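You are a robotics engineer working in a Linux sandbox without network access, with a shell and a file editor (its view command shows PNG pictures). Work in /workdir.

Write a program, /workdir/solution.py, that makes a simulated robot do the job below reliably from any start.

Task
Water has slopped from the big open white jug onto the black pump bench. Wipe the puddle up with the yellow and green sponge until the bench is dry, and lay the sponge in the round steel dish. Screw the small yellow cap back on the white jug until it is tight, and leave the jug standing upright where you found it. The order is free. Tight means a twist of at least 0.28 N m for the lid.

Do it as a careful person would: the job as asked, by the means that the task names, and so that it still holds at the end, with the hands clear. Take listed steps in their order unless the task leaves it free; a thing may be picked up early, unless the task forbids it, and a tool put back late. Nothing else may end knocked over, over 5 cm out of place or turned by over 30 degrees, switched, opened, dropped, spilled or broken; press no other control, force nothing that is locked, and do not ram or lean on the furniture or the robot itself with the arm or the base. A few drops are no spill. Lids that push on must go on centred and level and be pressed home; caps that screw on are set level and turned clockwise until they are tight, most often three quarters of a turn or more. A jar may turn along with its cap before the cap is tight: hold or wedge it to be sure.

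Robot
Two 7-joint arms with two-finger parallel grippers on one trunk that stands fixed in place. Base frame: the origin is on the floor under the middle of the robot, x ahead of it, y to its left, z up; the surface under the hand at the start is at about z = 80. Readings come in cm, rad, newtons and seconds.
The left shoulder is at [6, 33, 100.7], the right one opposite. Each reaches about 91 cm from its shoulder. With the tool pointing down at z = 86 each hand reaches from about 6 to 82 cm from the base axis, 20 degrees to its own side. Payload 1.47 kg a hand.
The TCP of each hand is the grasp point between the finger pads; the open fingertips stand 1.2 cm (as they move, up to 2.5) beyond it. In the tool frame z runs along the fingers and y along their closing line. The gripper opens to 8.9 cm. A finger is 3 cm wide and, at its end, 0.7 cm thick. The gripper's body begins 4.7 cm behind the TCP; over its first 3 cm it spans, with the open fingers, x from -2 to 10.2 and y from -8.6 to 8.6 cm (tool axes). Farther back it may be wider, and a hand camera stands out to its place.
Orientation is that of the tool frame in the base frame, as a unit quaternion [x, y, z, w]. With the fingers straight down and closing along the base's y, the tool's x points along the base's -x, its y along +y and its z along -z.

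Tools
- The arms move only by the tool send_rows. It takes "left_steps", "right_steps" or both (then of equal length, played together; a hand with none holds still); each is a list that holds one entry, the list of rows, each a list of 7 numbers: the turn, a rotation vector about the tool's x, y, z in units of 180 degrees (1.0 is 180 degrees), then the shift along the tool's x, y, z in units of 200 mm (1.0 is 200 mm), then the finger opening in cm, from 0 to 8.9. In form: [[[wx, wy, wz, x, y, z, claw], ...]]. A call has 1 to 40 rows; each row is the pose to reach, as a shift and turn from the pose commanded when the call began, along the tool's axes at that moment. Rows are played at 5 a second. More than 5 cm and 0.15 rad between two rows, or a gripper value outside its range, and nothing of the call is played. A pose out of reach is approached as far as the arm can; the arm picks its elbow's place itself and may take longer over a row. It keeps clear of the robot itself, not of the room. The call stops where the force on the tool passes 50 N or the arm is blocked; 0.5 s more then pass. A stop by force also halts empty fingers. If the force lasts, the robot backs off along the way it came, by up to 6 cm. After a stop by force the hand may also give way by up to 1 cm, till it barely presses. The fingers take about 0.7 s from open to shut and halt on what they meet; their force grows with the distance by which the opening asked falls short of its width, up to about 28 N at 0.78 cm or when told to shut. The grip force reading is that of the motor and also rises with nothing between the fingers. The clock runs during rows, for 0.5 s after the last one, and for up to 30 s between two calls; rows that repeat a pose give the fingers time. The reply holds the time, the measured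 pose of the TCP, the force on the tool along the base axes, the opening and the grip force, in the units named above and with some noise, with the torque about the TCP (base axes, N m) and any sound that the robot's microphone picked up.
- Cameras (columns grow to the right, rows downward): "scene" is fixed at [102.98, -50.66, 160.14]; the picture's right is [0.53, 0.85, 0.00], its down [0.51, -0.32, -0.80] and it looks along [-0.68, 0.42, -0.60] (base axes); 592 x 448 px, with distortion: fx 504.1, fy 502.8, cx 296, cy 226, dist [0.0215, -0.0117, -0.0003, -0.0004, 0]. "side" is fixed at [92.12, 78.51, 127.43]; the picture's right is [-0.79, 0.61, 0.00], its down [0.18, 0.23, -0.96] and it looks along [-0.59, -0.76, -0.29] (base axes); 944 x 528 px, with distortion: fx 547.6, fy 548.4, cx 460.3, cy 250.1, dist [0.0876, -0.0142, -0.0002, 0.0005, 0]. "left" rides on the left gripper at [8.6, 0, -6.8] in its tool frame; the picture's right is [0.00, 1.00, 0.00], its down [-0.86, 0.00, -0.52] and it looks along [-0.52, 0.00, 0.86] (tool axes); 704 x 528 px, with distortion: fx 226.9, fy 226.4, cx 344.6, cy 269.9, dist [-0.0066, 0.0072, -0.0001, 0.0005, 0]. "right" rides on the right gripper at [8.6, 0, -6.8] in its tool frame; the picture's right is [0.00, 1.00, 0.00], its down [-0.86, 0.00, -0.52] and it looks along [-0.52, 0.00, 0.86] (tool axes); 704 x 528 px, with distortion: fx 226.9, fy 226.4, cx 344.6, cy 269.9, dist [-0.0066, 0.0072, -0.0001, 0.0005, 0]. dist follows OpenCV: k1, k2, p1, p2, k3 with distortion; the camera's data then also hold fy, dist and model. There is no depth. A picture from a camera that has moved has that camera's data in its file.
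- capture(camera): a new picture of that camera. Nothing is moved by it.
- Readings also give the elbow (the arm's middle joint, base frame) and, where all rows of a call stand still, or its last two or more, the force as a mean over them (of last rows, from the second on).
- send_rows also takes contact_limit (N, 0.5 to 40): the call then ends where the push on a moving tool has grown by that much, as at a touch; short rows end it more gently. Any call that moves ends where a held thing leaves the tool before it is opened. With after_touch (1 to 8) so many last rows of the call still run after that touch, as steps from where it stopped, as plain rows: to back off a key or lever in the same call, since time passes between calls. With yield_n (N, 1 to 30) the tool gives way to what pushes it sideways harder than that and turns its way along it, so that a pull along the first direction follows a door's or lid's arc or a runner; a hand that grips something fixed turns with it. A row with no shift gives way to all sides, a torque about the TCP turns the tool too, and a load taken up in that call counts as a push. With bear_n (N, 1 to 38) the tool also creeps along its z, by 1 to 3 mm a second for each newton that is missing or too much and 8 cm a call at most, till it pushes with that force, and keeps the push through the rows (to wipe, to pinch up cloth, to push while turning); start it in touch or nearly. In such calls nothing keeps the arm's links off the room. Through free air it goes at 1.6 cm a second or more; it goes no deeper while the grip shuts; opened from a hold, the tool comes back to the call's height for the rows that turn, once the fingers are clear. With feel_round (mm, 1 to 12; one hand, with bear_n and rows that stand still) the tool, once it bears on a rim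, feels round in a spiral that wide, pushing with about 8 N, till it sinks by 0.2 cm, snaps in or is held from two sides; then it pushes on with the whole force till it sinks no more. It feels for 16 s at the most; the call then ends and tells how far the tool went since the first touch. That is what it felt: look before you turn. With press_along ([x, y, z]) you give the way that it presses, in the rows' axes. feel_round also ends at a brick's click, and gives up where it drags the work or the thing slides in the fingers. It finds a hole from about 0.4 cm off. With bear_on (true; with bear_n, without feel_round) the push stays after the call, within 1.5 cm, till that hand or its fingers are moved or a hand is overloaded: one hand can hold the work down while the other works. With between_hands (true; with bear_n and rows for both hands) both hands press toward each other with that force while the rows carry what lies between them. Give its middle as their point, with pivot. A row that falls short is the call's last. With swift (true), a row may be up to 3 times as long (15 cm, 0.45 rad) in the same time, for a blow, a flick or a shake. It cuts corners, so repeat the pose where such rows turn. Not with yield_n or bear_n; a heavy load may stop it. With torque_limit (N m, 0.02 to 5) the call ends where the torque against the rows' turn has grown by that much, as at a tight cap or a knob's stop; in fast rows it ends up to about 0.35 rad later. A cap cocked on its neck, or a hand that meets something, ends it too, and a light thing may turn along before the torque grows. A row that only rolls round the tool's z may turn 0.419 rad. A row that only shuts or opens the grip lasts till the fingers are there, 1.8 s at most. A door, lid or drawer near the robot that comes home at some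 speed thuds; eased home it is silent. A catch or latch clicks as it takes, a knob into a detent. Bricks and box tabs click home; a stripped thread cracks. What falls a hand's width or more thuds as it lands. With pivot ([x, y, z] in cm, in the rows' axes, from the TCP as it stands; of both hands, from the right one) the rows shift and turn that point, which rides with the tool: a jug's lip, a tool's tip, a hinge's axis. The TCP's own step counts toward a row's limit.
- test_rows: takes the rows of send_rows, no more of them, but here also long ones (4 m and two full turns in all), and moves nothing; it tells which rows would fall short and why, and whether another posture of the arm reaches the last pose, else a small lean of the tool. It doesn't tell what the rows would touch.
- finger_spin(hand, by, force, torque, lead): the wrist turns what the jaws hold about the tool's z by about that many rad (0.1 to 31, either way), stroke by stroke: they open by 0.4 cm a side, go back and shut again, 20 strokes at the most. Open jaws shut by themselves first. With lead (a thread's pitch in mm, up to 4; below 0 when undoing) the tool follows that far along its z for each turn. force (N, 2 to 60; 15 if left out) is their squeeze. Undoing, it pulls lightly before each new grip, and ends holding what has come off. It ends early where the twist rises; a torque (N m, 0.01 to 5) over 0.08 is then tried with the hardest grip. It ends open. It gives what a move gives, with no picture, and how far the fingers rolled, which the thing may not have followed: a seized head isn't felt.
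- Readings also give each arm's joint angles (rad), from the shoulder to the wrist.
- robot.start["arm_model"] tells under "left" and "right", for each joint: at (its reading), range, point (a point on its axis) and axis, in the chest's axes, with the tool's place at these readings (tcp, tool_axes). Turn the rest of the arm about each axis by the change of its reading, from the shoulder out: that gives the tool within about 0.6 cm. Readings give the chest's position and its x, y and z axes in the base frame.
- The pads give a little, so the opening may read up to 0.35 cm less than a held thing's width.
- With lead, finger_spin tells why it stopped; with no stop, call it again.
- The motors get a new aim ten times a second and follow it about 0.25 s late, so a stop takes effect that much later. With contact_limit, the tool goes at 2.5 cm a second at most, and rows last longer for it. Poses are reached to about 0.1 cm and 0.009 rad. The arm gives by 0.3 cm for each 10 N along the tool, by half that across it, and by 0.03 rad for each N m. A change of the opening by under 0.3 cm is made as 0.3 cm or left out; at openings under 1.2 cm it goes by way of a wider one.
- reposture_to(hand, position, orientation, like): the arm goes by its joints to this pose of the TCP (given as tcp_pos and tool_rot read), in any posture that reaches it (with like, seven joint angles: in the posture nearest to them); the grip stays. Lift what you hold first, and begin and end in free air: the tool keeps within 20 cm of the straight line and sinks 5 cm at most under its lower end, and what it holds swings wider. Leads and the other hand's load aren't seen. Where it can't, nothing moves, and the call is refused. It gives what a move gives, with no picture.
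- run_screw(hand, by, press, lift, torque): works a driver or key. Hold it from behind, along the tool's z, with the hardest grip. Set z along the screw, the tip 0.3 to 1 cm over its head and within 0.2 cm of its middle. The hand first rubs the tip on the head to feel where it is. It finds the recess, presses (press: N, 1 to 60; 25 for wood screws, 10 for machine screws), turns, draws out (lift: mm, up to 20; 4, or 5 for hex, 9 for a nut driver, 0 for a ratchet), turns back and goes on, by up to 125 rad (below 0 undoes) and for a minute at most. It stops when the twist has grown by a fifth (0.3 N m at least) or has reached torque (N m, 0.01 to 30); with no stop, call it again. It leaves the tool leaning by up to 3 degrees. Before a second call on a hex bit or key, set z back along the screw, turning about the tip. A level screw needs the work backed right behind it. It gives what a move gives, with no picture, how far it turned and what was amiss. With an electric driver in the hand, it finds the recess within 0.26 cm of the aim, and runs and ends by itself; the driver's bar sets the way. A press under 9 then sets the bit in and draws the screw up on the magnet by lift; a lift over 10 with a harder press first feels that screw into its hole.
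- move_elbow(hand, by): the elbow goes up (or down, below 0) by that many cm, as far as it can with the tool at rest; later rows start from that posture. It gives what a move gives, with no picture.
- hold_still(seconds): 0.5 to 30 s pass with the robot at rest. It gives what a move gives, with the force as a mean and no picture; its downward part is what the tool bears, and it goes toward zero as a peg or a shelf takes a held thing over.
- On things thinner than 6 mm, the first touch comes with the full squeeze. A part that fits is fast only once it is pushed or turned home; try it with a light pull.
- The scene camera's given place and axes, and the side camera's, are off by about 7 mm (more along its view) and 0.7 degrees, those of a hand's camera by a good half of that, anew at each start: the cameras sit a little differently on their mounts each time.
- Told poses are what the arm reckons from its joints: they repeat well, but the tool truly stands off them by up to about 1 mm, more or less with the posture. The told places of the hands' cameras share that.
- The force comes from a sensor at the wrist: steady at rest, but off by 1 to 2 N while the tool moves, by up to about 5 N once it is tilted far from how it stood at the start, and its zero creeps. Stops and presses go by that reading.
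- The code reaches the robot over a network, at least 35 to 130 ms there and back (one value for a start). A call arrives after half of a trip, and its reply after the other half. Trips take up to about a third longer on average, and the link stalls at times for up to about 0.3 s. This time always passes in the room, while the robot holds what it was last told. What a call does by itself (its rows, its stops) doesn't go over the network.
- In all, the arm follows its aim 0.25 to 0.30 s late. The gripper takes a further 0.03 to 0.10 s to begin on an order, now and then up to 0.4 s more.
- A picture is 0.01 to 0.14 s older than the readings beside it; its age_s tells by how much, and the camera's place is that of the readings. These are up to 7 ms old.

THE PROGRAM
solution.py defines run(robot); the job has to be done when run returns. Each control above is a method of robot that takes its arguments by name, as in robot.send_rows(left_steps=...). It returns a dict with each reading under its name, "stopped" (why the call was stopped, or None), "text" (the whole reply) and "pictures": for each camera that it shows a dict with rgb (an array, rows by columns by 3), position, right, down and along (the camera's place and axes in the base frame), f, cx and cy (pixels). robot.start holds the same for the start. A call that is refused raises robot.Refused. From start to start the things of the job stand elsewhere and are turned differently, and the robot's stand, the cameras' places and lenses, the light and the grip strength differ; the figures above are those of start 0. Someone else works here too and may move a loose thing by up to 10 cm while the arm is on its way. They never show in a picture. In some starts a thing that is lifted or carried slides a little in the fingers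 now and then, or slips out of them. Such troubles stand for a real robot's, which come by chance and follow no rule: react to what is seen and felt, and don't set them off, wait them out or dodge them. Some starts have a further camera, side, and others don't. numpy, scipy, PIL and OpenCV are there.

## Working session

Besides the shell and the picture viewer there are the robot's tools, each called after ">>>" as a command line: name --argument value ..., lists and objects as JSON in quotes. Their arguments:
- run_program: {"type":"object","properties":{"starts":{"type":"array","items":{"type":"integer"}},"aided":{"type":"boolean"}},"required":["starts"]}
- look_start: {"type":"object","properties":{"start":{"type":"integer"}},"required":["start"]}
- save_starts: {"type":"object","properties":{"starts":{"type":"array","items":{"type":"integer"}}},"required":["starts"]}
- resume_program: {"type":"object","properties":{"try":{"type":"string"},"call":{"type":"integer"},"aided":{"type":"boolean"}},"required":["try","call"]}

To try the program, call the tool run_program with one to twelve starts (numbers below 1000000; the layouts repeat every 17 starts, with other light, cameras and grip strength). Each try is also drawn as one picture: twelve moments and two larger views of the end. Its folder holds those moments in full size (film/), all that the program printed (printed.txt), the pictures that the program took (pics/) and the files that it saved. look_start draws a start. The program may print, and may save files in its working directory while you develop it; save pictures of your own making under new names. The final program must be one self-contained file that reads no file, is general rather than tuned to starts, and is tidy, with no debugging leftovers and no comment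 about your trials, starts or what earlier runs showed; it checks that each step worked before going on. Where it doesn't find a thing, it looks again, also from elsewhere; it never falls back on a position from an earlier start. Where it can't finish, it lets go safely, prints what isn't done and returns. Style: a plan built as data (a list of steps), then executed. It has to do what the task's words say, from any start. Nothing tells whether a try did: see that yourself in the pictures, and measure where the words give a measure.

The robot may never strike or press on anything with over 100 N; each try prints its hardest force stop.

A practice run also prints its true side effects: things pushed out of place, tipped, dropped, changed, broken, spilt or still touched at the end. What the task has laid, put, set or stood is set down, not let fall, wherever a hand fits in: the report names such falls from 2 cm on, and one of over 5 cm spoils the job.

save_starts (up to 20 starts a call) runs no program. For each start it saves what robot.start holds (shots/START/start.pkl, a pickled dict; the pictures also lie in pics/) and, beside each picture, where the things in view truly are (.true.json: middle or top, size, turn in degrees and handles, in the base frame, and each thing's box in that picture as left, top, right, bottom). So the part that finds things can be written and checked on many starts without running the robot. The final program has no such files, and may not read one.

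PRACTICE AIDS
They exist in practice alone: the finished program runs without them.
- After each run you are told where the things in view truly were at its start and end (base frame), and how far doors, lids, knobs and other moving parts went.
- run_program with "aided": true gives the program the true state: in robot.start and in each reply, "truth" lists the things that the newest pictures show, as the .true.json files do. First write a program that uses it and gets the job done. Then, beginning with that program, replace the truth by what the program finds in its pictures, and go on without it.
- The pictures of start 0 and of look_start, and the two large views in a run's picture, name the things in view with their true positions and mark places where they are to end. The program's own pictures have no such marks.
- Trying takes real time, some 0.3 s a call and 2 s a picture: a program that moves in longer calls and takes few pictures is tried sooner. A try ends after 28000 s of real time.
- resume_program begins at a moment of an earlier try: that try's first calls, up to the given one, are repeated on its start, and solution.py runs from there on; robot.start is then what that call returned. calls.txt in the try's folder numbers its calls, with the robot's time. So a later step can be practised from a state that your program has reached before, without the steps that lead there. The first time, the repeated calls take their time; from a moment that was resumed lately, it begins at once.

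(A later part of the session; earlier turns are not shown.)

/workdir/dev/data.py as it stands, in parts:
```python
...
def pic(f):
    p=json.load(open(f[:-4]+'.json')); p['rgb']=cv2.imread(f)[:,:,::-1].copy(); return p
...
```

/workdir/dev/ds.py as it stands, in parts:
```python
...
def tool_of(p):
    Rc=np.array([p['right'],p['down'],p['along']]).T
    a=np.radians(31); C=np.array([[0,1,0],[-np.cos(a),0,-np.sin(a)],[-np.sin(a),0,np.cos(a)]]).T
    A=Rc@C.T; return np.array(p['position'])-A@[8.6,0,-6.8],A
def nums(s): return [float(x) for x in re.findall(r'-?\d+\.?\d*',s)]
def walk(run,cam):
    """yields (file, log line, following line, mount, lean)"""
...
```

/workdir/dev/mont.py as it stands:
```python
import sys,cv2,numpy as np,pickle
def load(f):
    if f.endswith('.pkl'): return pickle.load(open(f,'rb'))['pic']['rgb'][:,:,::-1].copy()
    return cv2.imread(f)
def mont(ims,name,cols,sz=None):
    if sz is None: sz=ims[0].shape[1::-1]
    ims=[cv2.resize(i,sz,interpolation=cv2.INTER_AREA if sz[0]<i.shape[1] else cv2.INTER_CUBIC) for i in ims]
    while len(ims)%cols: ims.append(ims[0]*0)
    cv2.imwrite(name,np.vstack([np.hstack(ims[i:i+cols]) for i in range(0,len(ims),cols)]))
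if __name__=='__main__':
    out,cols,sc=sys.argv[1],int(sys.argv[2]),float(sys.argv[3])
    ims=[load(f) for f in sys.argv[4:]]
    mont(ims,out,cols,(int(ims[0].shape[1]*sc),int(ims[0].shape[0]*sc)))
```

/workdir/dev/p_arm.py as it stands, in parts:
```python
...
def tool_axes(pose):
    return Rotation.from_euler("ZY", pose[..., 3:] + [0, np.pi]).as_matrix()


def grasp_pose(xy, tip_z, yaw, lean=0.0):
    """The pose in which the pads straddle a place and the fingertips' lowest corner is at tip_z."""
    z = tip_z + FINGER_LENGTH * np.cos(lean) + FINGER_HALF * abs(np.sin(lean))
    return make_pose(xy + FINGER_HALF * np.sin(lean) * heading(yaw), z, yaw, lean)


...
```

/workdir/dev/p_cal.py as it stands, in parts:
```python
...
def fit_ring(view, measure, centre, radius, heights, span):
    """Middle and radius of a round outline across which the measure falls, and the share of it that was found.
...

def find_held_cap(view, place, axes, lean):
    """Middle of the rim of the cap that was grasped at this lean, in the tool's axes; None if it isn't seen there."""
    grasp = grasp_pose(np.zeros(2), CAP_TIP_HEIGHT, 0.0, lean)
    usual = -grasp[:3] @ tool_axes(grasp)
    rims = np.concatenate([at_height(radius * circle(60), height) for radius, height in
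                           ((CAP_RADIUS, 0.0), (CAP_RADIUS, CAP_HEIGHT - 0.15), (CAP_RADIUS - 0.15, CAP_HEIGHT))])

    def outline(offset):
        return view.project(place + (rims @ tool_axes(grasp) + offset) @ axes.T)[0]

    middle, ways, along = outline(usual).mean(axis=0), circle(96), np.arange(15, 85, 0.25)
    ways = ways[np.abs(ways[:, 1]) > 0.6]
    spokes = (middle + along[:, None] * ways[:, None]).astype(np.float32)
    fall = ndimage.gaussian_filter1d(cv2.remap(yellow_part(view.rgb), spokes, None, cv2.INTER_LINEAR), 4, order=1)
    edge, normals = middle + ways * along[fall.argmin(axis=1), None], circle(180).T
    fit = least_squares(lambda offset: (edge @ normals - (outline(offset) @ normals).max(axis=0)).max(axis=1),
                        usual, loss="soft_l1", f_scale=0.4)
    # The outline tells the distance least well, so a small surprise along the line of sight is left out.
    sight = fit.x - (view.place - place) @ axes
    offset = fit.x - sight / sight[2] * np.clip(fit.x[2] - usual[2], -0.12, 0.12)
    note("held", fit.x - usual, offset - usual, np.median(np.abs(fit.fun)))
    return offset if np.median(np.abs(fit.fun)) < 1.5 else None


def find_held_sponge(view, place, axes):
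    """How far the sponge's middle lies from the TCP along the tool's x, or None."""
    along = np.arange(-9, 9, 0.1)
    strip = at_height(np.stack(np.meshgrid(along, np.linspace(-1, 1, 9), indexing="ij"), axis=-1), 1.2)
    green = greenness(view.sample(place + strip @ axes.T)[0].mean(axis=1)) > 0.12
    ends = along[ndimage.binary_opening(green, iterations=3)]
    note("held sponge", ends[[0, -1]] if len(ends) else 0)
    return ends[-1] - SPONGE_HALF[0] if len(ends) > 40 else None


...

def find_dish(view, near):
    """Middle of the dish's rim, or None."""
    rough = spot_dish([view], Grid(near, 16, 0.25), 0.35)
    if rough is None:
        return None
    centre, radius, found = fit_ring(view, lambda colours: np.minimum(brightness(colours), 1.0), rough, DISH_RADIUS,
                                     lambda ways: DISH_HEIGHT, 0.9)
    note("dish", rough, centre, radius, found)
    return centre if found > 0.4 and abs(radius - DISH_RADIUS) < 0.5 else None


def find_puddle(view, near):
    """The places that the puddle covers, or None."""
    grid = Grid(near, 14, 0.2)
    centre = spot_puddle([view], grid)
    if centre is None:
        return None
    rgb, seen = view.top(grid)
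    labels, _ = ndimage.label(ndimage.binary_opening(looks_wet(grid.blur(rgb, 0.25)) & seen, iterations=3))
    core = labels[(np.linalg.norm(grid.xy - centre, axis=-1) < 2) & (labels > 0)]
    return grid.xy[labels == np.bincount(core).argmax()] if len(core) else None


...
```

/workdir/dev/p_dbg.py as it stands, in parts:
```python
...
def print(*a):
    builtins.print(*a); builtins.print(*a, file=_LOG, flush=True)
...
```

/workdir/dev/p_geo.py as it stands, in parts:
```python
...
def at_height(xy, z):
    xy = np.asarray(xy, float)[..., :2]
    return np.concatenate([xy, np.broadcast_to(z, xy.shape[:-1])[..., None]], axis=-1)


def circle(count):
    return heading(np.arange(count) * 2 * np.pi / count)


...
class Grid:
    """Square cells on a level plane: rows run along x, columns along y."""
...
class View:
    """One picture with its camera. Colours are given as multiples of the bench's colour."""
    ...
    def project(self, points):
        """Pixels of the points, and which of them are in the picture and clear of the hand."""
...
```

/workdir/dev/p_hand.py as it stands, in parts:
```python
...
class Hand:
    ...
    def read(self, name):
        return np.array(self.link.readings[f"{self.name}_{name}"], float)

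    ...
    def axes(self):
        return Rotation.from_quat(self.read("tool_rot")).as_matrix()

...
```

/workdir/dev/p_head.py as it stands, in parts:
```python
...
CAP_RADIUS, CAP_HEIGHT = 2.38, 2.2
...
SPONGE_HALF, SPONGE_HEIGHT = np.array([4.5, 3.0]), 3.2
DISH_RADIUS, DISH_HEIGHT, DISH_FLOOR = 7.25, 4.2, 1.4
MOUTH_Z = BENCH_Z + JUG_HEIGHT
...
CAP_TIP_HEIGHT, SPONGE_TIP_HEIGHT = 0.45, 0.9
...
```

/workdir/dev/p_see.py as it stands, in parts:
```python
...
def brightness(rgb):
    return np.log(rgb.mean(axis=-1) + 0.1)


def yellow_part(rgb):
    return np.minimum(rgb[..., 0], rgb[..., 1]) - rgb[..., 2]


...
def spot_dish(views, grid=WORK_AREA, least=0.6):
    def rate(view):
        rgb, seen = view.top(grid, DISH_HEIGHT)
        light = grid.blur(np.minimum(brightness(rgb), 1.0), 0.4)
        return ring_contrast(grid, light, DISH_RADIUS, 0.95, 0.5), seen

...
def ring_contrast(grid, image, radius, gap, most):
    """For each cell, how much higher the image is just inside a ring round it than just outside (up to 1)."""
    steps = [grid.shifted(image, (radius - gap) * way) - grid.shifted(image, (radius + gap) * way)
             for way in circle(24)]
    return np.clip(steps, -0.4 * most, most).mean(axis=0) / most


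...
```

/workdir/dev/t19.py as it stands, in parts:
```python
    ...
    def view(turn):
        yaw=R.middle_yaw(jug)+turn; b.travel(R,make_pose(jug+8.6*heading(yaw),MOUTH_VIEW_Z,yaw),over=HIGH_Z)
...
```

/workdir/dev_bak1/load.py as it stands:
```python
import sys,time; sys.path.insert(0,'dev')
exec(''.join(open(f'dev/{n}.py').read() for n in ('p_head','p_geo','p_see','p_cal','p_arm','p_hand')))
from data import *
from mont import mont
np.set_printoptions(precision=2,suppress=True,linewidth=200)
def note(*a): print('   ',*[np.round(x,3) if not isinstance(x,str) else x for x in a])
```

```bash
cd /workdir; ls; cat build.sh; cat dev/x.sh; cat dev/t24.py; cat dev/ds.py; cat dev/mock.py; cat dev/t19.py; cat dev/load.py
```

```text
__pycache__
build.sh
dev
dev_bak1
pics
runs
shots
solution.py
start0
summ.py
#!/bin/sh
cd /workdir/dev
P="p_head.py p_geo.py p_arm.py p_see.py p_cal.py p_hand.py p_bench.py p_cap.py p_wipe.py p_job.py"
if [ "$1" = final ]; then
  cat $P | grep -v '^ *note(' > ../solution.py
else
  cat $P p_dbg.py > ../solution.py
fi
python -m py_compile ../solution.py && wc -l ../solution.py
#!/bin/sh
# build with an experiment file that overrides run()
cd /workdir; ./build.sh >/dev/null; cat dev/$1 >> solution.py; python -m py_compile solution.py
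exec(open('dev/load.py').read())
D=pickle.load(open('/tmp/held.pkl','rb'))
def fit(view,place,axes,lean,wt,lim,meas,R=CAP_RADIUS):
    grasp = grasp_pose(np.zeros(2), CAP_TIP_HEIGHT, 0.0, lean)
    usual = np.append((np.array([0,0,1.1])-grasp[:3]) @ tool_axes(grasp),lean)
    rims = np.concatenate([at_height(radius * circle(60), height-1.1) for radius, height in
                           ((R, 0.0), (R, CAP_HEIGHT - 0.15), (R - 0.15, CAP_HEIGHT))])
    def outline(o): return view.project(place + (rims @ tool_axes(np.array([0,0,0,0,o[3]])) + o[:3]) @ axes.T)[0]
    middle, ways, along = outline(usual).mean(axis=0), circle(96), np.arange(15, 85, 0.25)
    ways = ways[np.abs(ways[:, 1]) > lim]
    spokes = (middle + along[:, None] * ways[:, None]).astype(np.float32)
    fall = ndimage.gaussian_filter1d(cv2.remap(meas(view.rgb), spokes, None, cv2.INTER_LINEAR), 4, order=1)
    edge, normals = middle + ways * along[fall.argmin(axis=1), None], circle(180).T
    f = least_squares(lambda o: np.append((edge @ normals - (outline(o) @ normals).max(axis=0)).max(axis=1),wt*(o[3]-lean)),usual, loss="soft_l1", f_scale=0.4)
    return f.x,np.median(np.abs(f.fun))
ms={'yp':yellow_part,'cap':lambda c:np.minimum(yellow_part(c),1.0),'sq':lambda c:np.sqrt(np.maximum(yellow_part(c),0)+.3)}
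for name,wt,lim in (('yp',1e3,.6),('yp',1,.6),('yp',1,-1),('sq',1,.6),('sq',1,.3),('sq',1,-1),('cap',1,-1)):
    E=[]
    for run,vd,pl,A,lean,c,t in D:
        v=View.__new__(View); v.__dict__=vd
        o,r=fit(v,pl,A,lean,wt,lim,ms[name]); e=o[:3]-c
        E.append([e@[.73,0,.68],e[1],e@[-.68,0,.73],np.degrees(o[3]-lean),t,r,lean])
    E=np.array(E); z=E[:,4]<1.5
    print(name,wt,lim,'level mean',E[z,:4].mean(0),'sd',E[z,:4].std(0),'| tilted',E[~z,:5].mean(0),E[~z,:4].std(0),'res',E[:,5].max())
    if len(sys.argv)>1 and (name,lim)==('sq',-1): print(E)
import re
def tool_of(p):
    Rc=np.array([p['right'],p['down'],p['along']]).T
    a=np.radians(31); C=np.array([[0,1,0],[-np.cos(a),0,-np.sin(a)],[-np.sin(a),0,np.cos(a)]]).T
    A=Rc@C.T; return np.array(p['position'])-A@[8.6,0,-6.8],A
def nums(s): return [float(x) for x in re.findall(r'-?\d+\.?\d*',s)]
def walk(run,cam):
    """yields (file, log line, following line, mount, lean)"""
    F=sorted(glob.glob(f'{run}/pics/*_{cam}.png'))[1:]; L=open(f'{run}/log.txt').read().splitlines()+['']; k=0; m=np.zeros(6); lean=0
    for i,l in enumerate(L):
        if l.startswith('mount '+cam): m=np.array(nums(l))
        if l.startswith('cap grasp'): lean=nums(l)[4]
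        if f'pic {cam}' in l:
            if k>=len(F): return
            yield F[k],l,L[i+1],m,lean; k+=1
exec(open('dev/load.py').read())
def note(*a): pass
class Fake:
    class Refused(Exception): pass
def make(s):
    d,th=start(s); r=Fake(); r.start=d
    b=Bench.__new__(Bench); b.link=Link(r); b.left,b.right=Hand(b.link,'left'),Hand(b.link,'right')
    return b,th
class MH(Hand):
    pose=property(lambda self:self.p.copy()); place=property(lambda self:self.p[:3].copy())
    def follow(self,poses):
        allp=np.vstack([self.p,poses]); dp=np.diff(allp,axis=0)
        assert np.linalg.norm(dp[:,:3],axis=1).max()<5 and np.linalg.norm(dp[:,3:],axis=1).max()<.15
        self.worst=min(self.worst,min(self.gap(p,self.true) for p in poses[::2]))
        self.rows+=len(poses); self.p=poses[-1].copy()
def mock(s):
    b,th=make(s)
    for n in ('left','right'):
        h=getattr(b,n); p=h.pose; h.__class__=MH; h.p=p; h.worst=99; h.rows=0
    return b,th
exec(open('dev/mock.py').read())
rng=np.random.default_rng(int(sys.argv[1])); N=int(sys.argv[2])
for s in range(17):
  for k in range(N):
    b,th=mock(s); J=th['water jug']; jug=np.array(J['centre'][:2]); jy=np.radians(J['yaw']); cap=np.array(CAP[s],float); sp=np.array(th['sponge']['centre'][:2]); al=spyaw(th['sponge'])
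    what='-'
    if N>1:
        sh=heading(rng.uniform(0,7))*rng.uniform(5,10); what=rng.choice(['jug','cap','cap','sp'])
        if what=='jug': jug=jug+sh
        if what=='cap': cap=cap+sh
        if what=='sp': sp=sp+sh
        if box_distance(cap,jug,jy,JUG_HALF)<3.4 or box_distance(sp,jug,jy,JUG_HALF)<6: continue
    b.jug=Jug(jug,jy,JUG_HALF); R,L=b.right,b.left; R.true=L.true=b.jug; b.places=dict(cap=cap,jug=jug,sponge=sp,dish=np.array(th['steel parts dish']['centre'][:2]))
    C=Capping(b); W=Wiping(b); t=time.time(); msg=''
    def view(turn):
        yaw=R.middle_yaw(jug)+turn; b.travel(R,make_pose(jug+8.6*heading(yaw),MOUTH_VIEW_Z,yaw),over=HIGH_Z)
    R.look=L.look=lambda:None
    try:
        b.make_way_for(R); view(np.pi/2); view(-np.pi/2); b.survey(R,'cap',np.pi/2)
        g=C.grasp_for(cap,np.zeros((0,2)),np.pi/2); b.travel(R,raised(g,6.5)); R.move(g); R.rise(LOW_Z); view(np.pi/2*np.sign(g[3]-R.middle_yaw(g)))
        msg+='cap turn %.2f lean %.2f gap %.1f viewz %.1f'%(g[3]-R.middle_yaw(g),g[4],R.gap(g,b.jug),R.p[2])
        b.survey(L,'sponge',-2.75); g=W.grasp_for(sp,al)
        if g is None: msg+=' SLIDE'
        else: b.travel(L,raised(g,7),over=g[2]+7); L.move(g)
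    except Trouble as e: msg+=' TROUBLE '+str(e)
    if N==1 or 'TROUBLE' in msg or min(R.worst,L.worst)<1.5: print(s,what,cap,jug,msg,'worst %.1f %.1f rows %d %d t %.1f'%(R.worst,L.worst,R.rows,L.rows,time.time()-t))
import sys,time; sys.path.insert(0,'dev')
exec(''.join(open(f'dev/{n}.py').read() for n in ('p_head','p_geo','p_arm','p_see','p_cal','p_hand','p_bench','p_cap','p_wipe','p_job')))
from data import *
from mont import mont
np.set_printoptions(precision=2,suppress=True,linewidth=200)
def note(*a): print('   ',*[np.round(x,3) if not isinstance(x,str) else x for x in a])
```

```bash
cd /workdir; cat runs/015_start4/log.txt | cut -c1-260; ls runs/015_start4 runs/015_start4/pics
```

```text
== measure the jug 0.0
  [3] pic right [51.09, -38.28, 116.34] ('sponge', [53.3, -14.2, 81.6], None, None) ('steel ', [55.4, 41.7, 82.1], 131.0, 0) ('water ', [51.7, -30.0, 93.4], -10.0, 0) ('lid', [62.0, -19.0, 81.1], 90.0, 0)
mouth [ 51.477 -30.089] 1.0 1.851 0.944
  [5] pic right [52.04, -38.59, 116.33]
mouth [ 51.577 -30.141] 1.0 1.832 0.972
  [7] pic right [51.1, -21.57, 116.29]
mouth [ 51.769 -29.946] 1.0 1.832 0.972
jug [ 51.673 -30.043] 178.763
== pick up the cap 13.5
  [9] pic right [61.94, -18.82, 104.13]
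cap [ 61.846 -19.13 ] 2.376 1.0
cap grasp [ 61.846 -18.759  83.05   -1.571  -0.25 ] 1.5 3.035
  [11] pic right [61.88, -18.71, 89.55]
mount right [-0.02   0.172 -0.28   0.001  0.002  0.005]
cap [ 61.916 -19.161] 2.421 1.0
width 4.72 28.3 [ 61.86 -18.78  83.06] [ 0.579  0.578 -0.302  1.679 -0.087  0.977 -1.201]
== set the cap on the neck 29.6
  [17] pic right [52.16, -38.69, 116.24] INHAND [0.29, 0.06, 1.74] 12
mouth [ 51.608 -30.146] 1.0 1.828 1.0
jug [ 51.704 -30.049] 174.179
  [19] pic right [51.66, -30.05, 116.29] INHAND [0.26, 0.03, 1.68] 2
held [-0.058 -0.114 -0.198] [-0.158 -0.115 -0.078] 0.184
  [21] pic right [51.8, -29.54, 111.73] INHAND [0.27, -0.01, 1.72] 2
held [-0.01  -0.103 -0.191] [-0.11  -0.104 -0.071] 0.214
  [23] t=40.1 stopped in row 6 (right hand): the force on the tool changed by as much as was asked
set 1.0 [ 51.704 -30.03  106.618] [0.5 0.  0.1] [ 0.01  0.04 -0.01]
  [24] t=48.3 stopped in row 3 (right hand): it sank and bears again, or is held from two sides the right tool went since the first touch: [-0.13, -0.31, -1.53] stopped in row 3 (right hand): it sank and bears again, or is held from two sides; the commanded po
felt [ 51.613 -30.3   105.072] [-0.1  0.8  0.7] [-0.02 -0.02 -0.02]
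  [28] pic right [51.63, -30.32, 113.99] ('lid', [51.7, -30.0, 106.3], 94.0, 0)
cap [ 51.678 -30.105] 2.368 0.833
== screw the cap tight on the jug 54.0
  [30] pic right [51.62, -30.31, 113.99]
cap [ 51.676 -30.104] 2.366 0.833
on neck [ 51.676 -30.104] [0.063 0.196]
twist 0.3 0.03 [ 51.65 -30.05 107.87] [-0.4  3.3 11. ]
twist 0.6 0.05 [ 51.66 -30.05 107.86] [-1.2  3.2 12.4]
twist 0.9 0.04 [ 51.67 -30.06 107.85] [-0.6  2.8 12.3]
twist 1.2 0.05 [ 51.66 -30.08 107.83] [-0.2  2.9 10.9]
twist 1.5 0.05 [ 51.66 -30.08 107.81] [ 0.1  2.4 11.1]
twist 1.8 0.04 [ 51.65 -30.09 107.78] [-1.   2.4 12.6]
twist 2.1 0.05 [ 51.64 -30.1  107.76] [-1.2  1.9 12.2]
twist 2.4 0.06 [ 51.63 -30.1  107.74] [-1.6  2.2 12. ]
twist 2.7 0.04 [ 51.63 -30.08 107.72] [-2.1  1.8 11.7]
twist 3.0 0.01 [ 51.61 -30.06 107.71] [-1.6  2.1 11.6]
twist 3.3 0.05 [ 51.61 -30.05 107.7 ] [-2.8  2.1 11.5]
twist 3.6 0.05 [ 51.61 -30.04 107.67] [-3.5  2.1 11.3]
twist 3.9 0.04 [ 51.63 -30.04 107.65] [-4.2  2.3 12.6]
twist 4.2 0.04 [ 51.64 -30.03 107.63] [-3.9  2.4 12.2]
twist 4.5 0.35 [ 51.65 -30.02 107.62] [-4.1  2.2 11. ]
twist 4.57 0.44 [ 51.65 -30.02 107.61] [-3.9  1.9 11.2]
  [53] pic right [51.68, -30.02, 116.38] ('lid', [51.7, -30.0, 106.1], -167.0, 0)
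cap [ 51.7   -30.162] 2.325 1.0
== draw the right hand back 94.8
== outline the puddle 102.0
  [56] pic left [52.84, 5.01, 109.97]
  [58] pic left [60.14, 5.83, 98.02]
mount left [-0.296 -0.383  0.018 -0.001 -0.001 -0.   ]
puddle [58.887  4.499] 52.92
== pick up the sponge 108.0
  [60] pic left [53.22, -14.48, 98.02]
sponge [ 53.303 -14.284] [9.592 6.559] 66.802
  [62] pic left [53.36, -14.2, 90.21]
sponge [ 53.271 -14.337] [9.645 6.519] 67.521
sponge grasp [ 53.271 -14.337  83.2     4.32    0.   ] 5.029
width 4.84 7.1 [ 53.26 -14.38  83.44] [ 1.211  0.963 -0.724  1.18   0.618  1.208  1.681]
  [67] pic left [53.32, -14.35, 91.82] INHAND [0.25, -0.01, 2.12] None
held sponge [-3.3  4.9]
  [68] pic left [53.32, -14.35, 91.82] INHAND [0.25, -0.01, 2.12] None
held sponge [-3.3  4.9]
== wipe the bench dry 122.9
wipe yaw 0.0 2.0
  [70] pic left [58.44, -0.42, 87.12] INHAND [0.24, 0.02, 2.12] None
held sponge [-4.3  5. ]
  [72] t=134.6 stopped in row 8 (left hand): the force on the tool changed by as much as was asked
touch 1.0 [58.93 -0.38 83.6 ]
wipe [58.85  9.42 83.26] [-0.2 -3.1  4.5]
wipe [60.36  9.7  83.19] [-3.4 -0.7  5. ]
wipe [60.8   0.05 83.17] [0.1 3.3 5.4]
wipe [59.04 -0.57 83.25] [2.3 1.3 4.5]
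wipe [58.65  9.14 83.14] [ 0.3 -3.7  5.3]
wipe [60.37  9.73 83.15] [-3.6 -1.1  5.4]
wipe [60.85  0.12 83.16] [-0.2  3.3  5.3]
  [81] pic left [63.75, 4.14, 95.72] INHAND [0.25, -0.04, 2.12] None
remains [0. 0. 0.]
  [82] pic left [63.75, 4.14, 95.72] INHAND [0.25, -0.04, 2.12] None
held sponge [-1.9  5. ]
== lay the sponge in the dish 151.2
  [84] pic left [55.25, 41.2, 103.94] INHAND [0.17, -0.01, 2.14] None
dish [55.7  41.45] [55.508 41.684] 7.634 0.542
  [86] pic left [55.5, 41.72, 92.99] INHAND [0.24, 0.01, 2.09] None
dish [56.758 42.434] [56.188 42.177] 7.416 0.292
Trouble while trying to lay the sponge in the dish: the dish is not to be seen where it was.
  [88] pic left [55.51, 41.63, 101.06] INHAND [0.17, -0.05, 2.16] None
held sponge [-1.9  5. ]
== lay the sponge in the dish 159.1
  [90] pic scene None ('sponge', [29.9, 38.0, 119.9], None, None)
  [92] pic left [37.97, 13.9, 123.87] INHAND [0.16, -0.03, 2.07] None
  [95] pic right [38.03, -22.02, 124.02] ('sponge', [29.8, 38.0, 119.9], None, None)
looked for dish [55.2 41.6]
  [98] pic left [55.25, 41.67, 104.07] INHAND [0.17, 0.02, 2.17] None
dish [54.95 41.6 ] [55.467 41.664] 7.617 0.597
  [100] pic left [55.45, 41.7, 92.98] INHAND [0.18, -0.0, 2.08] None
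dish [56.717 42.414] [56.178 42.177] 7.401 0.222
Trouble while trying to lay the sponge in the dish: the dish is not to be seen where it was.
  [102] pic left [55.48, 41.67, 101.05] INHAND [0.25, -0.05, 2.15] None
held sponge [-1.9  5. ]
== lay the sponge in the dish 179.2
  [104] pic scene None ('sponge', [29.9, 38.0, 119.9], None, None)
  [106] pic left [38.06, 14.02, 124.03] INHAND [0.16, -0.05, 2.13] None
  [109] pic right [38.05, -21.97, 124.05] ('sponge', [29.8, 37.9, 119.8], None, None)
looked for dish [55.2 41.6]
  [112] pic left [55.3, 41.77, 104.11] INHAND [0.21, 0.06, 2.11] None
dish [54.95 41.85] [55.477 41.676] 7.616 0.583
  [114] pic left [55.4, 41.74, 93.0] INHAND [0.17, -0.07, 2.1] None
dish [56.477 42.176] [56.237 42.179] 7.486 0.25
Trouble while trying to lay the sponge in the dish: the dish is not to be seen where it was.
  [116] pic left [55.48, 41.72, 101.0] INHAND [0.23, -0.01, 2.1] None
held sponge [-2.  5.]
== lay the sponge in the dish 199.1
  [118] pic scene None ('sponge', [29.9, 38.0, 120.0], None, None)
  [120] pic left [38.03, 13.98, 123.94] INHAND [0.13, 0.0, 2.04] None
  [123] pic right [38.03, -22.06, 124.08] ('sponge', [29.9, 37.9, 120.0], None, None)
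looked for dish [55.2 41.6]
  [126] pic left [55.19, 41.67, 104.0] INHAND [0.2, 0.04, 2.1] None
dish [54.95 41.6 ] [55.486 41.69 ] 7.627 0.583
  [128] pic left [55.47, 41.71, 93.03] INHAND [0.2, -0.01, 2.13] None
dish [56.736 42.44 ] [56.265 42.241] 7.449 0.264
Trouble while trying to lay the sponge in the dish: the dish is not to be seen where it was.
  [130] pic left [55.47, 41.7, 101.08] INHAND [0.2, 0.02, 2.08] None
held sponge [-1.9  4.9]
== lay the sponge in the dish 219.2
  [132] pic scene None ('sponge', [29.9, 37.9, 120.0], None, None)
  [134] pic left [38.02, 13.94, 123.96] INHAND [0.24, 0.03, 2.06] None
  [137] pic right [38.06, -22.05, 123.98] ('sponge', [29.8, 37.9, 120.0], None, None)
looked for dish [55.2 41.6]
  [140] pic left [55.26, 41.66, 103.95] INHAND [0.22, -0.05, 2.05] None
dish [54.95 41.6 ] [55.494 41.658] 7.611 0.583
  [142] pic left [55.48, 41.55, 93.08] INHAND [0.19, 0.06, 2.08] None
dish [56.744 42.408] [56.326 42.226] 7.458 0.264
Trouble while trying to lay the sponge in the dish: the dish is not to be seen where it was.
  [144] pic left [55.5, 41.62, 101.03] INHAND [0.16, -0.05, 2.03] None
held sponge [-1.7  4.8]
== lay the sponge in the dish 239.1
  [146] pic scene None ('sponge', [29.9, 38.0, 120.0], None, None)
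  [148] pic left [37.98, 13.89, 124.04] INHAND [0.09, -0.01, 2.04] None
  [151] pic right [38.1, -22.07, 124.0] ('sponge', [29.9, 38.0, 119.9], None, None)
looked for dish [55.2 41.6]
  [154] pic left [55.2, 41.48, 103.96] INHAND [0.12, -0.01, 2.06] None
dish [54.95 41.6 ] [55.488 41.658] 7.612 0.583
  [156] pic left [55.45, 41.64, 92.99] INHAND [0.14, 0.04, 2.09] None
dish [56.738 42.408] [56.239 42.246] 7.42 0.236
Trouble while trying to lay the sponge in the dish: the dish is not to be seen where it was.
  [158] pic left [55.41, 41.71, 101.02] INHAND [0.15, -0.02, 2.12] None
held sponge [-1.8  4.8]
== free the left hand 259.1
  [160] t=268.6 stopped in row 9 (left hand): the force on the tool changed by as much as was asked
== draw the left hand back 270.0
Not done: lay the sponge in the dish.
runs/015_start4:
calls.txt
film
film.png
log.txt
pics
printed.txt
solution.py

runs/015_start4/pics:
000_left.json
000_left.png
000_right.json
000_right.png
000_scene.json
000_scene.png
000_side.json
000_side.png
004_right.json
004_right.png
006_right.json
006_right.png
009_right.json
009_right.png
012_right.json
012_right.png
014_right.json
014_right.png
022_right.json
022_right.png
024_right.json
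024_right.png
026_right.json
026_right.png
036_right.json
036_right.png
038_right.json
038_right.png
068_right.json
068_right.png
072_left.json
072_left.png
075_left.json
075_left.png
078_left.json
078_left.png
080_left.json
080_left.png
086_left.json
086_left.png
087_left.json
087_left.png
090_left.json
090_left.png
103_left.json
103_left.png
104_left.json
104_left.png
107_left.json
107_left.png
109_left.json
109_left.png
111_left.json
111_left.png
113_scene.json
113_scene.png
115_left.json
115_left.png
118_right.json
118_right.png
122_left.json
122_left.png
124_left.json
124_left.png
126_left.json
126_left.png
129_scene.json
129_scene.png
131_left.json
131_left.png
134_right.json
134_right.png
138_left.json
138_left.png
140_left.json
140_left.png
142_left.json
142_left.png
145_scene.json
145_scene.png
147_left.json
147_left.png
150_right.json
150_right.png
154_left.json
154_left.png
156_left.json
156_left.png
158_left.json
158_left.png
160_scene.json
160_scene.png
162_left.json
162_left.png
165_right.json
165_right.png
169_left.json
169_left.png
171_left.json
171_left.png
173_left.json
173_left.png
175_scene.json
175_scene.png
177_left.json
177_left.png
180_right.json
180_right.png
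184_left.json
184_left.png
186_left.json
186_left.png
188_left.json
188_left.png
```

View /workdir/runs/015_start4/pics/111_left.png

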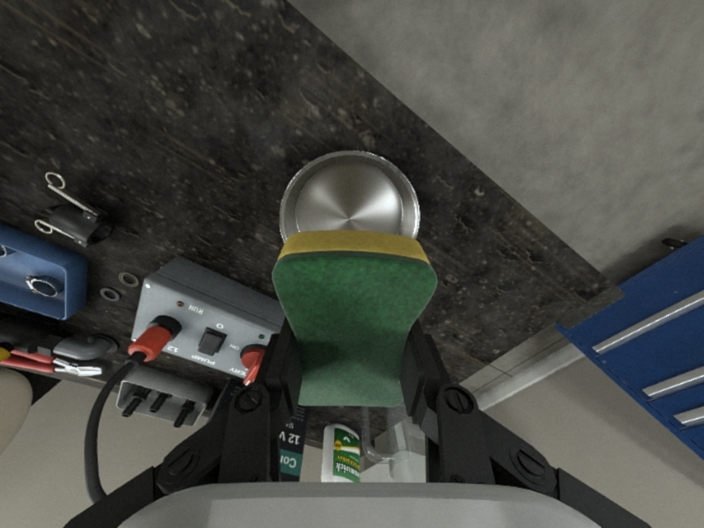

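```bash
cd /workdir; grep -h "^dish \[" runs/01[45]_*/log.txt | head -80; grep -h "Trouble" runs/01[45]_*/log.txt | sort | uniq -c
```

```text
dish [48.8 39.3] [48.734 39.524] 7.606 0.583
dish [48.734 39.524] [48.706 39.485] 7.553 0.722
dish [48.956 39.985] [48.702 39.5  ] 7.556 1.0
dish [54.7 41.7] [55.448 41.662] 7.629 0.597
dish [56.198 41.912] [55.44  41.684] 7.591 0.708
dish [55.69  41.934] [55.438 41.67 ] 7.59 0.958
dish [63.5  45.95] [63.843 45.401] 7.576 0.597
dish [64.343 45.651] [63.829 45.363] 7.526 0.722
dish [63.829 45.863] [63.821 45.354] 7.546 1.0
dish [53.4  29.45] [54.387 29.199] 7.625 0.542
dish [54.137 29.199] [54.369 29.151] 7.562 0.722
dish [54.869 29.401] [54.366 29.152] 7.599 0.944
dish [48.65 26.15] [48.032 26.179] 7.531 0.611
dish [48.032 25.929] [48.045 26.197] 7.51 0.75
dish [48.545 26.447] [48.037 26.21 ] 7.529 1.0
dish [48.05 21.05] [48.615 21.44 ] 7.642 0.583
dish [48.865 21.44 ] [48.618 21.475] 7.602 0.694
dish [49.118 21.475] [48.603 21.438] 7.619 1.0
dish [52.65 29.65] [53.162 29.602] 7.549 0.528
dish [53.162 29.102] [53.12  29.574] 7.517 0.75
dish [53.62  29.574] [53.155 29.596] 7.543 1.0
dish [54.55 44.1 ] [54.777 43.594] 7.614 0.597
dish [55.527 43.844] [54.79  43.591] 7.574 0.736
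dish [55.29  43.841] [54.775 43.561] 7.572 0.972
dish [54.55 41.8 ] [55.378 41.834] 7.577 0.597
dish [55.878 42.084] [55.303 41.799] 7.509 0.722
dish [55.553 42.049] [55.341 41.804] 7.549 0.986
dish [60.15 31.55] [60.201 32.185] 7.6 0.597
dish [59.951 31.935] [60.191 32.146] 7.535 0.722
dish [60.191 32.146] [60.248 32.162] 7.597 0.861
dish [45.7 27.2] [45.046 27.553] 7.564 0.528
dish [45.546 27.553] [45.055 27.565] 7.53 0.708
dish [45.805 27.815] [45.033 27.586] 7.545 0.917
dish [41.9  49.85] [42.069 50.783] 7.62 0.625
dish [42.569 51.033] [42.038 50.728] 7.543 0.736
dish [42.538 50.978] [42.029 50.744] 7.582 0.972
dish [55.7  41.45] [55.508 41.684] 7.634 0.542
dish [56.758 42.434] [56.188 42.177] 7.416 0.292
dish [54.95 41.6 ] [55.467 41.664] 7.617 0.597
dish [56.717 42.414] [56.178 42.177] 7.401 0.222
dish [54.95 41.85] [55.477 41.676] 7.616 0.583
dish [56.477 42.176] [56.237 42.179] 7.486 0.25
dish [54.95 41.6 ] [55.486 41.69 ] 7.627 0.583
dish [56.736 42.44 ] [56.265 42.241] 7.449 0.264
dish [54.95 41.6 ] [55.494 41.658] 7.611 0.583
dish [56.744 42.408] [56.326 42.226] 7.458 0.264
dish [54.95 41.6 ] [55.488 41.658] 7.612 0.583
dish [56.738 42.408] [56.239 42.246] 7.42 0.236
dish [46.55 36.3 ] [47.249 36.398] 7.57 0.556
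dish [47.499 36.398] [47.262 36.402] 7.552 0.736
dish [47.512 36.902] [47.226 36.36 ] 7.538 1.0
dish [48.25 28.8 ] [49.044 28.827] 7.546 0.556
dish [49.294 28.577] [49.039 28.804] 7.521 0.75
dish [49.289 29.054] [49.041 28.821] 7.541 1.0
      6 Trouble while trying to lay the sponge in the dish: the dish is not to be seen where it was.
      6 Trouble while trying to set the cap on the neck: the cap is not to be seen in the fingers.
      1 Trouble while trying to set the cap on the neck: the right hand did not reach [ 41.5 -58.8 116.3]: stopped in row 10 (right hand): the held thing left the tool; the commanded pose is now the measured one.
      6 Trouble while trying to wipe the bench dry: the left hand has no clear way past the jug.
```

```bash
cd /workdir; grep -l "not to be seen in the fingers" runs/01[45]_*/log.txt; sed -n '/outline the puddle/,$p' runs/015_start20/log.txt | cut -c1-200 | head -40; cat summ.py; cat dev/data.py | head -60
```

```text
runs/014_start4/log.txt
== outline the puddle 96.1
  [57] pic left [52.94, -3.45, 110.01]
  [59] pic left [60.4, -3.52, 98.0]
mount left [-0.328 -0.089 -0.235 -0.004 -0.004 -0.001]
puddle [58.849 -5.641] 54.24
== pick up the sponge 102.3
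  [61] pic left [52.8, -14.79, 98.1]
sponge [ 53.086 -15.732] [6.514 9.597] 80.272
  [63] pic left [53.1, -15.71, 90.28]
sponge [ 53.122 -15.687] [6.547 9.711] 80.272
sponge grasp [ 53.122 -15.687  83.2    -0.17    0.   ] 10.288
width 4.76 7.5 [ 53.18 -15.73  83.45] [ 0.757  0.873  0.073  1.138 -0.059  1.129 -2.485]
  [68] pic left [53.17, -15.7, 91.74] INHAND [0.06, -0.02, 2.14] None
held sponge [-4.2  4.8]
  [69] pic left [53.17, -15.7, 91.74] INHAND [0.06, -0.02, 2.14] None
held sponge [-4.2  4.8]
== wipe the bench dry 114.2
wipe yaw -0.175 2.0
  [71] pic left [57.2, -10.31, 87.19] INHAND [0.1, -0.02, 2.09] None
held sponge [-4.3  4.7]
  [73] t=120.3 stopped in row 8 (left hand): the force on the tool changed by as much as was asked
touch 1.0 [ 57.48 -10.38  83.58]
wipe [59.09 -0.76 83.26] [-0.7 -2.7  3.7]
wipe [60.89 -0.87 83.13] [-3.8 -0.5  5.5]
wipe [ 59.8  -10.25  83.14] [0.2 3.2 4.7]
wipe [ 57.56 -10.47  83.19] [3.2 0.3 4.7]
wipe [58.77 -1.15 83.14] [-0.4 -3.8  4.9]
wipe [60.9  -0.79 83.1 ] [-3.9 -0.9  5.1]
wipe [ 59.8  -10.22  83.15] [0.4 3.2 4.6]
Trouble while trying to wipe the bench dry: the left hand has no clear way past the jug.
  [83] pic left [59.8, -10.23, 92.01] INHAND [0.11, 0.02, 2.11] None
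held sponge [-1.7  4.8]
== wipe the bench dry 137.2
wipe yaw -0.175 2.0
  [85] pic left [57.22, -10.26, 87.17] INHAND [0.03, 0.05, 2.07] None
held sponge [-2.1  4.8]
  [87] t=142.8 stopped in row 9 (left hand): the force on the tool changed by as much as was asked
touch 1.0 [ 57.58 -10.33  83.6 ]
wipe [59.15 -0.87 83.26] [-0.3 -2.9  3.6]
wipe [61.   -0.86 83.15] [-3.4 -0.6  4.6]
import pickle, json, numpy as np, cv2, sys
ims=[];ims2=[];ims3=[]
for s in range(17):
    d=pickle.load(open(f'shots/{s}/start.pkl','rb'))
    th={}
    for c in d['pictures']:
        for t in json.load(open(f'shots/{s}/pics/000_{c}.true.json'))['things']:
            th[t['name']]=t
    print(s,d['left_tcp_pos'],d['right_tcp_pos'],d['chest position'],list(d['pictures']), d['pictures']['scene']['position'],d['pictures']['left']['rgb'].shape,d['pictures']['left']['f'])
    for n,t in th.items(): print('    ',{k:v for k,v in t.items() if k!='box'})
    ims.append(d['pictures']['left']['rgb']);ims2.append(d['pictures']['scene']['rgb'])
def mont(ims,name,cols,sz):
    ims=[cv2.resize(i,sz,interpolation=cv2.INTER_AREA) for i in ims]
    while len(ims)%cols: ims.append(ims[0]*0)
    cv2.imwrite(name,np.vstack([np.hstack(ims[i:i+cols]) for i in range(0,len(ims),cols)])[:,:,::-1])
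mont(ims[:9],'pics/m_left_a.png',3,(704,528));mont(ims[9:],'pics/m_left_b.png',3,(704,528))
mont(ims2[:9],'pics/m_scene_a.png',3,(592,448));mont(ims2[9:],'pics/m_scene_b.png',3,(592,448))
import json,pickle,glob,numpy as np,cv2
CAP={0:(47,-14),1:(57,-14),2:(52,-24),3:(62,-29),4:(62,-19),5:(52,-19),6:(47,-24),7:(57,-19),8:(67,-14),9:(57,-19),10:(52,-19),11:(52,-24),12:(52,-14),13:(52,-19),14:(57,-19),15:(52,-19),16:(52,-24)}
def start(s):
    d=pickle.load(open(f'shots/{s}/start.pkl','rb')); th={}
    for c in d['pictures']:
        for t in json.load(open(f'shots/{s}/pics/000_{c}.true.json'))['things']: th[t['name']]=t
    return d,th
def spyaw(t):
    c=np.array(t['corners'])[:,:2]; e=max([c[1]-c[0],c[2]-c[1]],key=np.linalg.norm); return np.arctan2(e[1],e[0])
def pic(f):
    p=json.load(open(f[:-4]+'.json')); p['rgb']=cv2.imread(f)[:,:,::-1].copy(); return p
def pics(run,cam):
    return [pic(f) for f in sorted(glob.glob(f'{run}/pics/*_{cam}.png'))]
```

```bash
cd /workdir; cp -r dev dev_bak2; cat > /tmp/ed.py <<'EOF'
def sub(path, old, new, count=1):
    s = open(path).read()
    assert s.count(old) >= 1, (path, old)
    assert count != 1 or s.count(old) == 1, (path, old, s.count(old))
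    open(path, 'w').write(s.replace(old, new))
def between(path, start, end, new):
    s = open(path).read()
    i = s.index(start); j = s.index(end, i) if end else len(s)
    open(path, 'w').write(s[:i] + new + s[j:])
EOF
cp /tmp/ed.py dev/ed.py
cat > /tmp/p1.py <<'EOF'
exec(open('/workdir/dev/ed.py').read())
import os; os.chdir('/workdir/dev')
sub('p_head.py', 'DISH_RADIUS, DISH_HEIGHT, DISH_FLOOR = 7.25,', 'DISH_RADIUS, DISH_HEIGHT, DISH_FLOOR = 7.55,')
sub('p_see.py', 'ring_contrast(grid, light, DISH_RADIUS, 0.95, 0.5)', 'ring_contrast(grid, light, DISH_RADIUS - 0.3, 0.95, 0.5)')
between('p_cal.py', 'def find_dish(', 'def find_puddle(', '''def find_dish(view, near):
    """Middle of the dish's rim, or None."""
    fits = [fit_ring(view, lambda colours: np.minimum(brightness(colours), 1.0), rough, DISH_RADIUS,
                     lambda ways: DISH_HEIGHT, 0.9)
            for rough in (near, spot_dish([view], Grid(near, 16, 0.25), 0.35)) if rough is not None]
    centre, radius, found = max(fits, key=lambda fit: fit[2])
    note("dish", centre, radius, found)
    return centre if found > 0.5 and abs(radius - DISH_RADIUS) < 0.3 else None


''')
between('p_cal.py', 'def find_held_cap(', 'def find_held_sponge(', '''def find_held_cap(view, place, axes, lean):
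    """The middle of the held cap's rim in the tool's axes and the lean at which the cap is level, or None.

    The cap was grasped at the given lean, but may have slid or tipped between the pads since.
    """
    grasp = grasp_pose(np.zeros(2), CAP_TIP_HEIGHT, 0.0, lean)
    usual = np.append(-grasp[:3] @ tool_axes(grasp), lean)
    rims = np.concatenate([at_height(radius * circle(60), height) for radius, height in
                           ((CAP_RADIUS, 0.0), (CAP_RADIUS, CAP_HEIGHT - 0.15), (CAP_RADIUS - 0.15, CAP_HEIGHT))])

    def outline(guess):
        return view.project(place + (rims @ tool_axes(np.append(grasp[:4], guess[3])) + guess[:3]) @ axes.T)[0]

    def misfit(guess):
        return np.append((edge @ normals - (outline(guess) @ normals).max(axis=0)).max(axis=1), guess[3] - lean)

    middle, ways, along = outline(usual).mean(axis=0), circle(96), np.arange(15, 85, 0.25)
    ways = ways[np.abs(ways[:, 1]) > 0.6]
    spokes = (middle + along[:, None] * ways[:, None]).astype(np.float32)
    yellow = cv2.remap(np.sqrt(np.maximum(yellow_part(view.rgb), 0) + 0.3), spokes, None, cv2.INTER_LINEAR)
    edge = middle + ways * along[ndimage.gaussian_filter1d(yellow, 4, order=1).argmin(axis=1), None]
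    normals = circle(180).T
    fit = least_squares(misfit, usual, loss="soft_l1", f_scale=0.4)
    note("held", fit.x - usual, np.median(np.abs(fit.fun)))
    return (fit.x[:3], fit.x[3]) if np.median(np.abs(fit.fun)) < 1.5 else None


''')
EOF
python /tmp/p1.py; cat dev/t23.py; cat > dev/t25.py <<'EOF'
exec(open('dev/load.py').read()); exec(open('dev/ds.py').read())
def note(*a): pass
import ast
for run in sorted(glob.glob('runs/01[45]_*')):
    for f,l,nx,m,lean in walk(run,'right'):
        if nx.startswith('held ['):
            p=pic(f); pl,A=tool_of(p); v=View(p,True,m)
            r=find_held_cap(v,pl,A,lean)
            c=np.array(nums(l.split('INHAND')[1]))
            if r is None: print(run,f,'None'); continue
            cen=r[0]+np.array([0,0,1.1])@tool_axes(np.array([0,0,0,0,r[1]]))
            print(run[5:],'%.2f'%lean,'err',cen-c[:3],'tilt fit %.1f true %.0f'%(np.degrees(r[1]-lean),c[3]))
EOF
python dev/t25.py
```

```text
exec(open('dev/load.py').read()); exec(open('dev/ds.py').read())
def note(*a): pass
D=[]
for run in sorted(glob.glob('runs/015_*'))+['runs/014_start4']:
    for f,l,nx,m,lean in walk(run,'right'):
        if not nx.startswith('held'): continue
        p=pic(f); pl,A=tool_of(p)
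        if 'INHAND' in l: *c,t=nums(l.split('INHAND')[1])
        else: n=nums(l.split("'lid'")[1]); c=(np.array(n[:3])-pl)@A; t=n[4]
        D.append((run[5:],View(p,True,m),pl,A,lean,np.array(c),t))
pickle.dump([(a,v.__dict__,*r) for a,v,*r in D],open('/tmp/held.pkl','wb')); print(len(D))Traceback (most recent call last):
  File "/workdir/dev/t25.py", line 9, in <module>
    c=np.array(nums(l.split('INHAND')[1]))
                    ~~~~~~~~~~~~~~~~~^^^
IndexError: list index out of range
```

```bash
cd /workdir; sed -i "s/if nx.startswith('held \['):/if nx.startswith('held [') and 'INHAND' in l:/" dev/t25.py; python dev/t25.py; cat > dev/t26.py <<'EOF'
exec(open('dev/load.py').read()); exec(open('dev/ds.py').read())
for run in sorted(glob.glob('runs/01[45]_*')):
    k=0
    for f,l,nx,m,lean in walk(run,'left'):
        if nx.startswith('dish ['):
            k+=1
            if k>3: break
            p=pic(f); pl,A=tool_of(p); v=View(p,True,m)
            print(run,pl[2].round(),end=''); find_dish(v,pl[:2])
            if k==2:
                print('   away',end=''); find_dish(v,pl[:2]+[22,-25])
EOF
python dev/t26.py
```

```text
015_start1 -0.15 err [-0.13  0.03  0.06] tilt fit -0.2 true 0
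015_start1 -0.15 err [-0.12 -0.03 -0.01] tilt fit -0.7 true 0
015_start13 -0.25 err [-0.14 -0.    0.02] tilt fit -3.9 true 3
015_start13 -0.25 err [-0.11  0.04 -0.09] tilt fit -4.0 true 3
015_start16 -0.25 err [-0.09 -0.05 -0.02] tilt fit -0.8 true 1
015_start16 -0.25 err [-0.11 -0.05  0.01] tilt fit -0.6 true 0
015_start19 0.00 err [-0.01  0.09 -0.  ] tilt fit -2.1 true 0
015_start19 0.00 err [-0.06 -0.01  0.16] tilt fit 2.0 true 0
015_start20 -0.15 err [-0.17  0.03 -0.  ] tilt fit -0.3 true 0
015_start20 -0.15 err [-0.15  0.02  0.06] tilt fit -0.4 true 0
015_start21 -0.25 err [-0.05  0.07 -0.04] tilt fit -0.6 true 0
015_start21 -0.25 err [-0.01  0.07  0.02] tilt fit -1.2 true 0
015_start24 0.00 err [-0.11 -0.04 -0.08] tilt fit -1.3 true 0
015_start24 0.00 err [-0.15 -0.01  0.07] tilt fit 0.8 true 0
015_start26 0.00 err [ 0.05  0.09 -0.11] tilt fit -1.6 true 0
015_start26 0.00 err [ 0.01 -0.   -0.01] tilt fit 0.8 true 0
015_start27 0.00 err [ 0.16  0.14 -0.13] tilt fit -1.8 true 0
015_start27 0.00 err [0.07 0.14 0.03] tilt fit 1.0 true 0
015_start4 -0.25 err [-0.27 -0.11  0.15] tilt fit 2.0 true 2
015_start4 -0.25 err [-0.26 -0.07  0.09] tilt fit 1.3 true 2
015_start5 0.00 err [-0.02  0.04 -0.12] tilt fit -0.4 true 0
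015_start5 0.00 err [-0.07 -0.   -0.1 ] tilt fit 0.9 true 1
015_start6 -0.25 err [-0.12  0.03 -0.12] tilt fit -0.4 true 0
015_start6 -0.25 err [-0.1   0.   -0.12] tilt fit -0.3 true 0
runs/014_start0 104.0    dish [48.73 39.52] 7.6 0.583
runs/014_start0 93.0    dish [48.71 39.49] 7.553 0.722
   away    dish [64.18 19.48] 0.655 0.375
runs/014_start4 104.0    dish [55.45 41.67] 7.634 0.597
runs/014_start4 93.0    dish [55.43 41.69] 7.588 0.722
   away    dish [72.7  19.69] 2.468 0.278
runs/014_start8 104.0    dish [63.84 45.42] 7.582 0.597
runs/014_start8 93.0    dish [63.83 45.38] 7.529 0.722
   away    dish [79.14 31.96] 7.647 0.194
runs/015_start1 104.0    dish [54.37 29.19] 7.617 0.556
runs/015_start1 93.0    dish [54.36 29.15] 7.562 0.722
   away    dish [61.15 20.03] 7.581 0.181
runs/015_start13 104.0    dish [48.04 26.2 ] 7.531 0.611
runs/015_start13 93.0    dish [48.05 26.21] 7.509 0.75
   away    dish [55.83 15.73] 7.205 0.25
runs/015_start16 104.0    dish [48.62 21.45] 7.649 0.583
runs/015_start16 93.0    dish [48.62 21.48] 7.604 0.694
   away    dish [55.96 11.11] 7.333 0.167
runs/015_start19 104.0    dish [53.16 29.62] 7.557 0.528
runs/015_start19 93.0    dish [53.12 29.58] 7.517 0.75
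   away    dish [64.7   8.75] 4.721 0.194
runs/015_start20 104.0    dish [54.78 43.58] 7.611 0.583
runs/015_start20 93.0    dish [54.79 43.58] 7.567 0.736
   away    dish [70.93 25.37] -1.205 0.486
runs/015_start21 104.0    dish [55.38 41.83] 7.58 0.597
runs/015_start21 93.0    dish [55.3  41.79] 7.509 0.722
   away    dish [65.03 30.37] -10.113 0.194
runs/015_start24 104.0    dish [60.2  32.17] 7.602 0.597
runs/015_start24 93.0    dish [60.19 32.13] 7.534 0.722
   away    dish [76.99 10.15] 7.008 0.153
runs/015_start26 104.0    dish [45.07 27.56] 7.568 0.556
runs/015_start26 93.0    dish [45.06 27.57] 7.532 0.708
   away    dish [66.89  2.44] 7.55 0.0
runs/015_start27 104.0    dish [42.07 50.77] 7.618 0.625
runs/015_start27 93.0    dish [42.04 50.72] 7.54 0.736
   away    dish [63.56 36.27] 7.091 0.097
runs/015_start4 104.0    dish [55.5  41.68] 7.633 0.569
runs/015_start4 93.0    dish [55.48 41.65] 7.548 0.681
   away    dish [68.88 26.25] -5.043 0.236
runs/015_start4 104.0    dish [55.46 41.66] 7.615 0.597
runs/015_start5 104.0    dish [47.24 36.41] 7.571 0.556
runs/015_start5 93.0    dish [47.26 36.41] 7.551 0.736
   away    dish [92.39  1.36] 32.387 0.042
runs/015_start6 104.0    dish [49.03 28.83] 7.549 0.556
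runs/015_start6 93.0    dish [49.03 28.81] 7.518 0.75
   away    dish [62.94  2.29] 8.944 0.069
```

```bash
cd /workdir; cat > dev/t25.py <<'EOF'
exec(open('dev/load.py').read()); exec(open('dev/ds.py').read())
def note(*a): pass
D=[]
for run in sorted(glob.glob('runs/01[5-9]_*')):
    for f,l,nx,m,lean in walk(run,'right'):
        if nx.startswith('held [') and 'INHAND' in l:
            p=pic(f); pl,A=tool_of(p); D.append((View(p,True,m),pl,A,lean,np.array(nums(l.split('INHAND')[1]))))
for CAP_RADIUS,CAP_HEIGHT in ((2.38,2.2),(2.35,2.2),(2.38,2.1),(2.35,2.1),(2.38,2.3),(2.35,2.3)):
    E=[]
    for v,pl,A,lean,c in D:
        r=find_held_cap(v,pl,A,lean); T=tool_axes(np.array([0,0,0,0,r[1]]))
        cen=r[0]+np.array([0,0,1.1])@T
        E.append([*(T@(cen-c[:3])),np.degrees(r[1]-lean)])
    E=np.array(E); print(CAP_RADIUS,CAP_HEIGHT,E.mean(0),E.std(0))
EOF
python dev/t25.py
```

```text
2.38 2.2 [ 0.08  0.02  0.03 -0.5 ] [0.1  0.06 0.08 1.5 ]
2.35 2.2 [-0.02  0.02  0.1  -0.73] [0.1  0.06 0.08 1.49]
2.38 2.1 [-0.    0.02  0.14  0.58] [0.09 0.06 0.08 1.51]
2.35 2.1 [-0.1   0.02  0.22  0.34] [0.09 0.06 0.08 1.51]
2.38 2.3 [ 0.16  0.02 -0.08 -1.57] [0.1  0.06 0.08 1.47]
2.35 2.3 [ 0.06  0.02 -0.01 -1.83] [0.1  0.06 0.08 1.48]
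```

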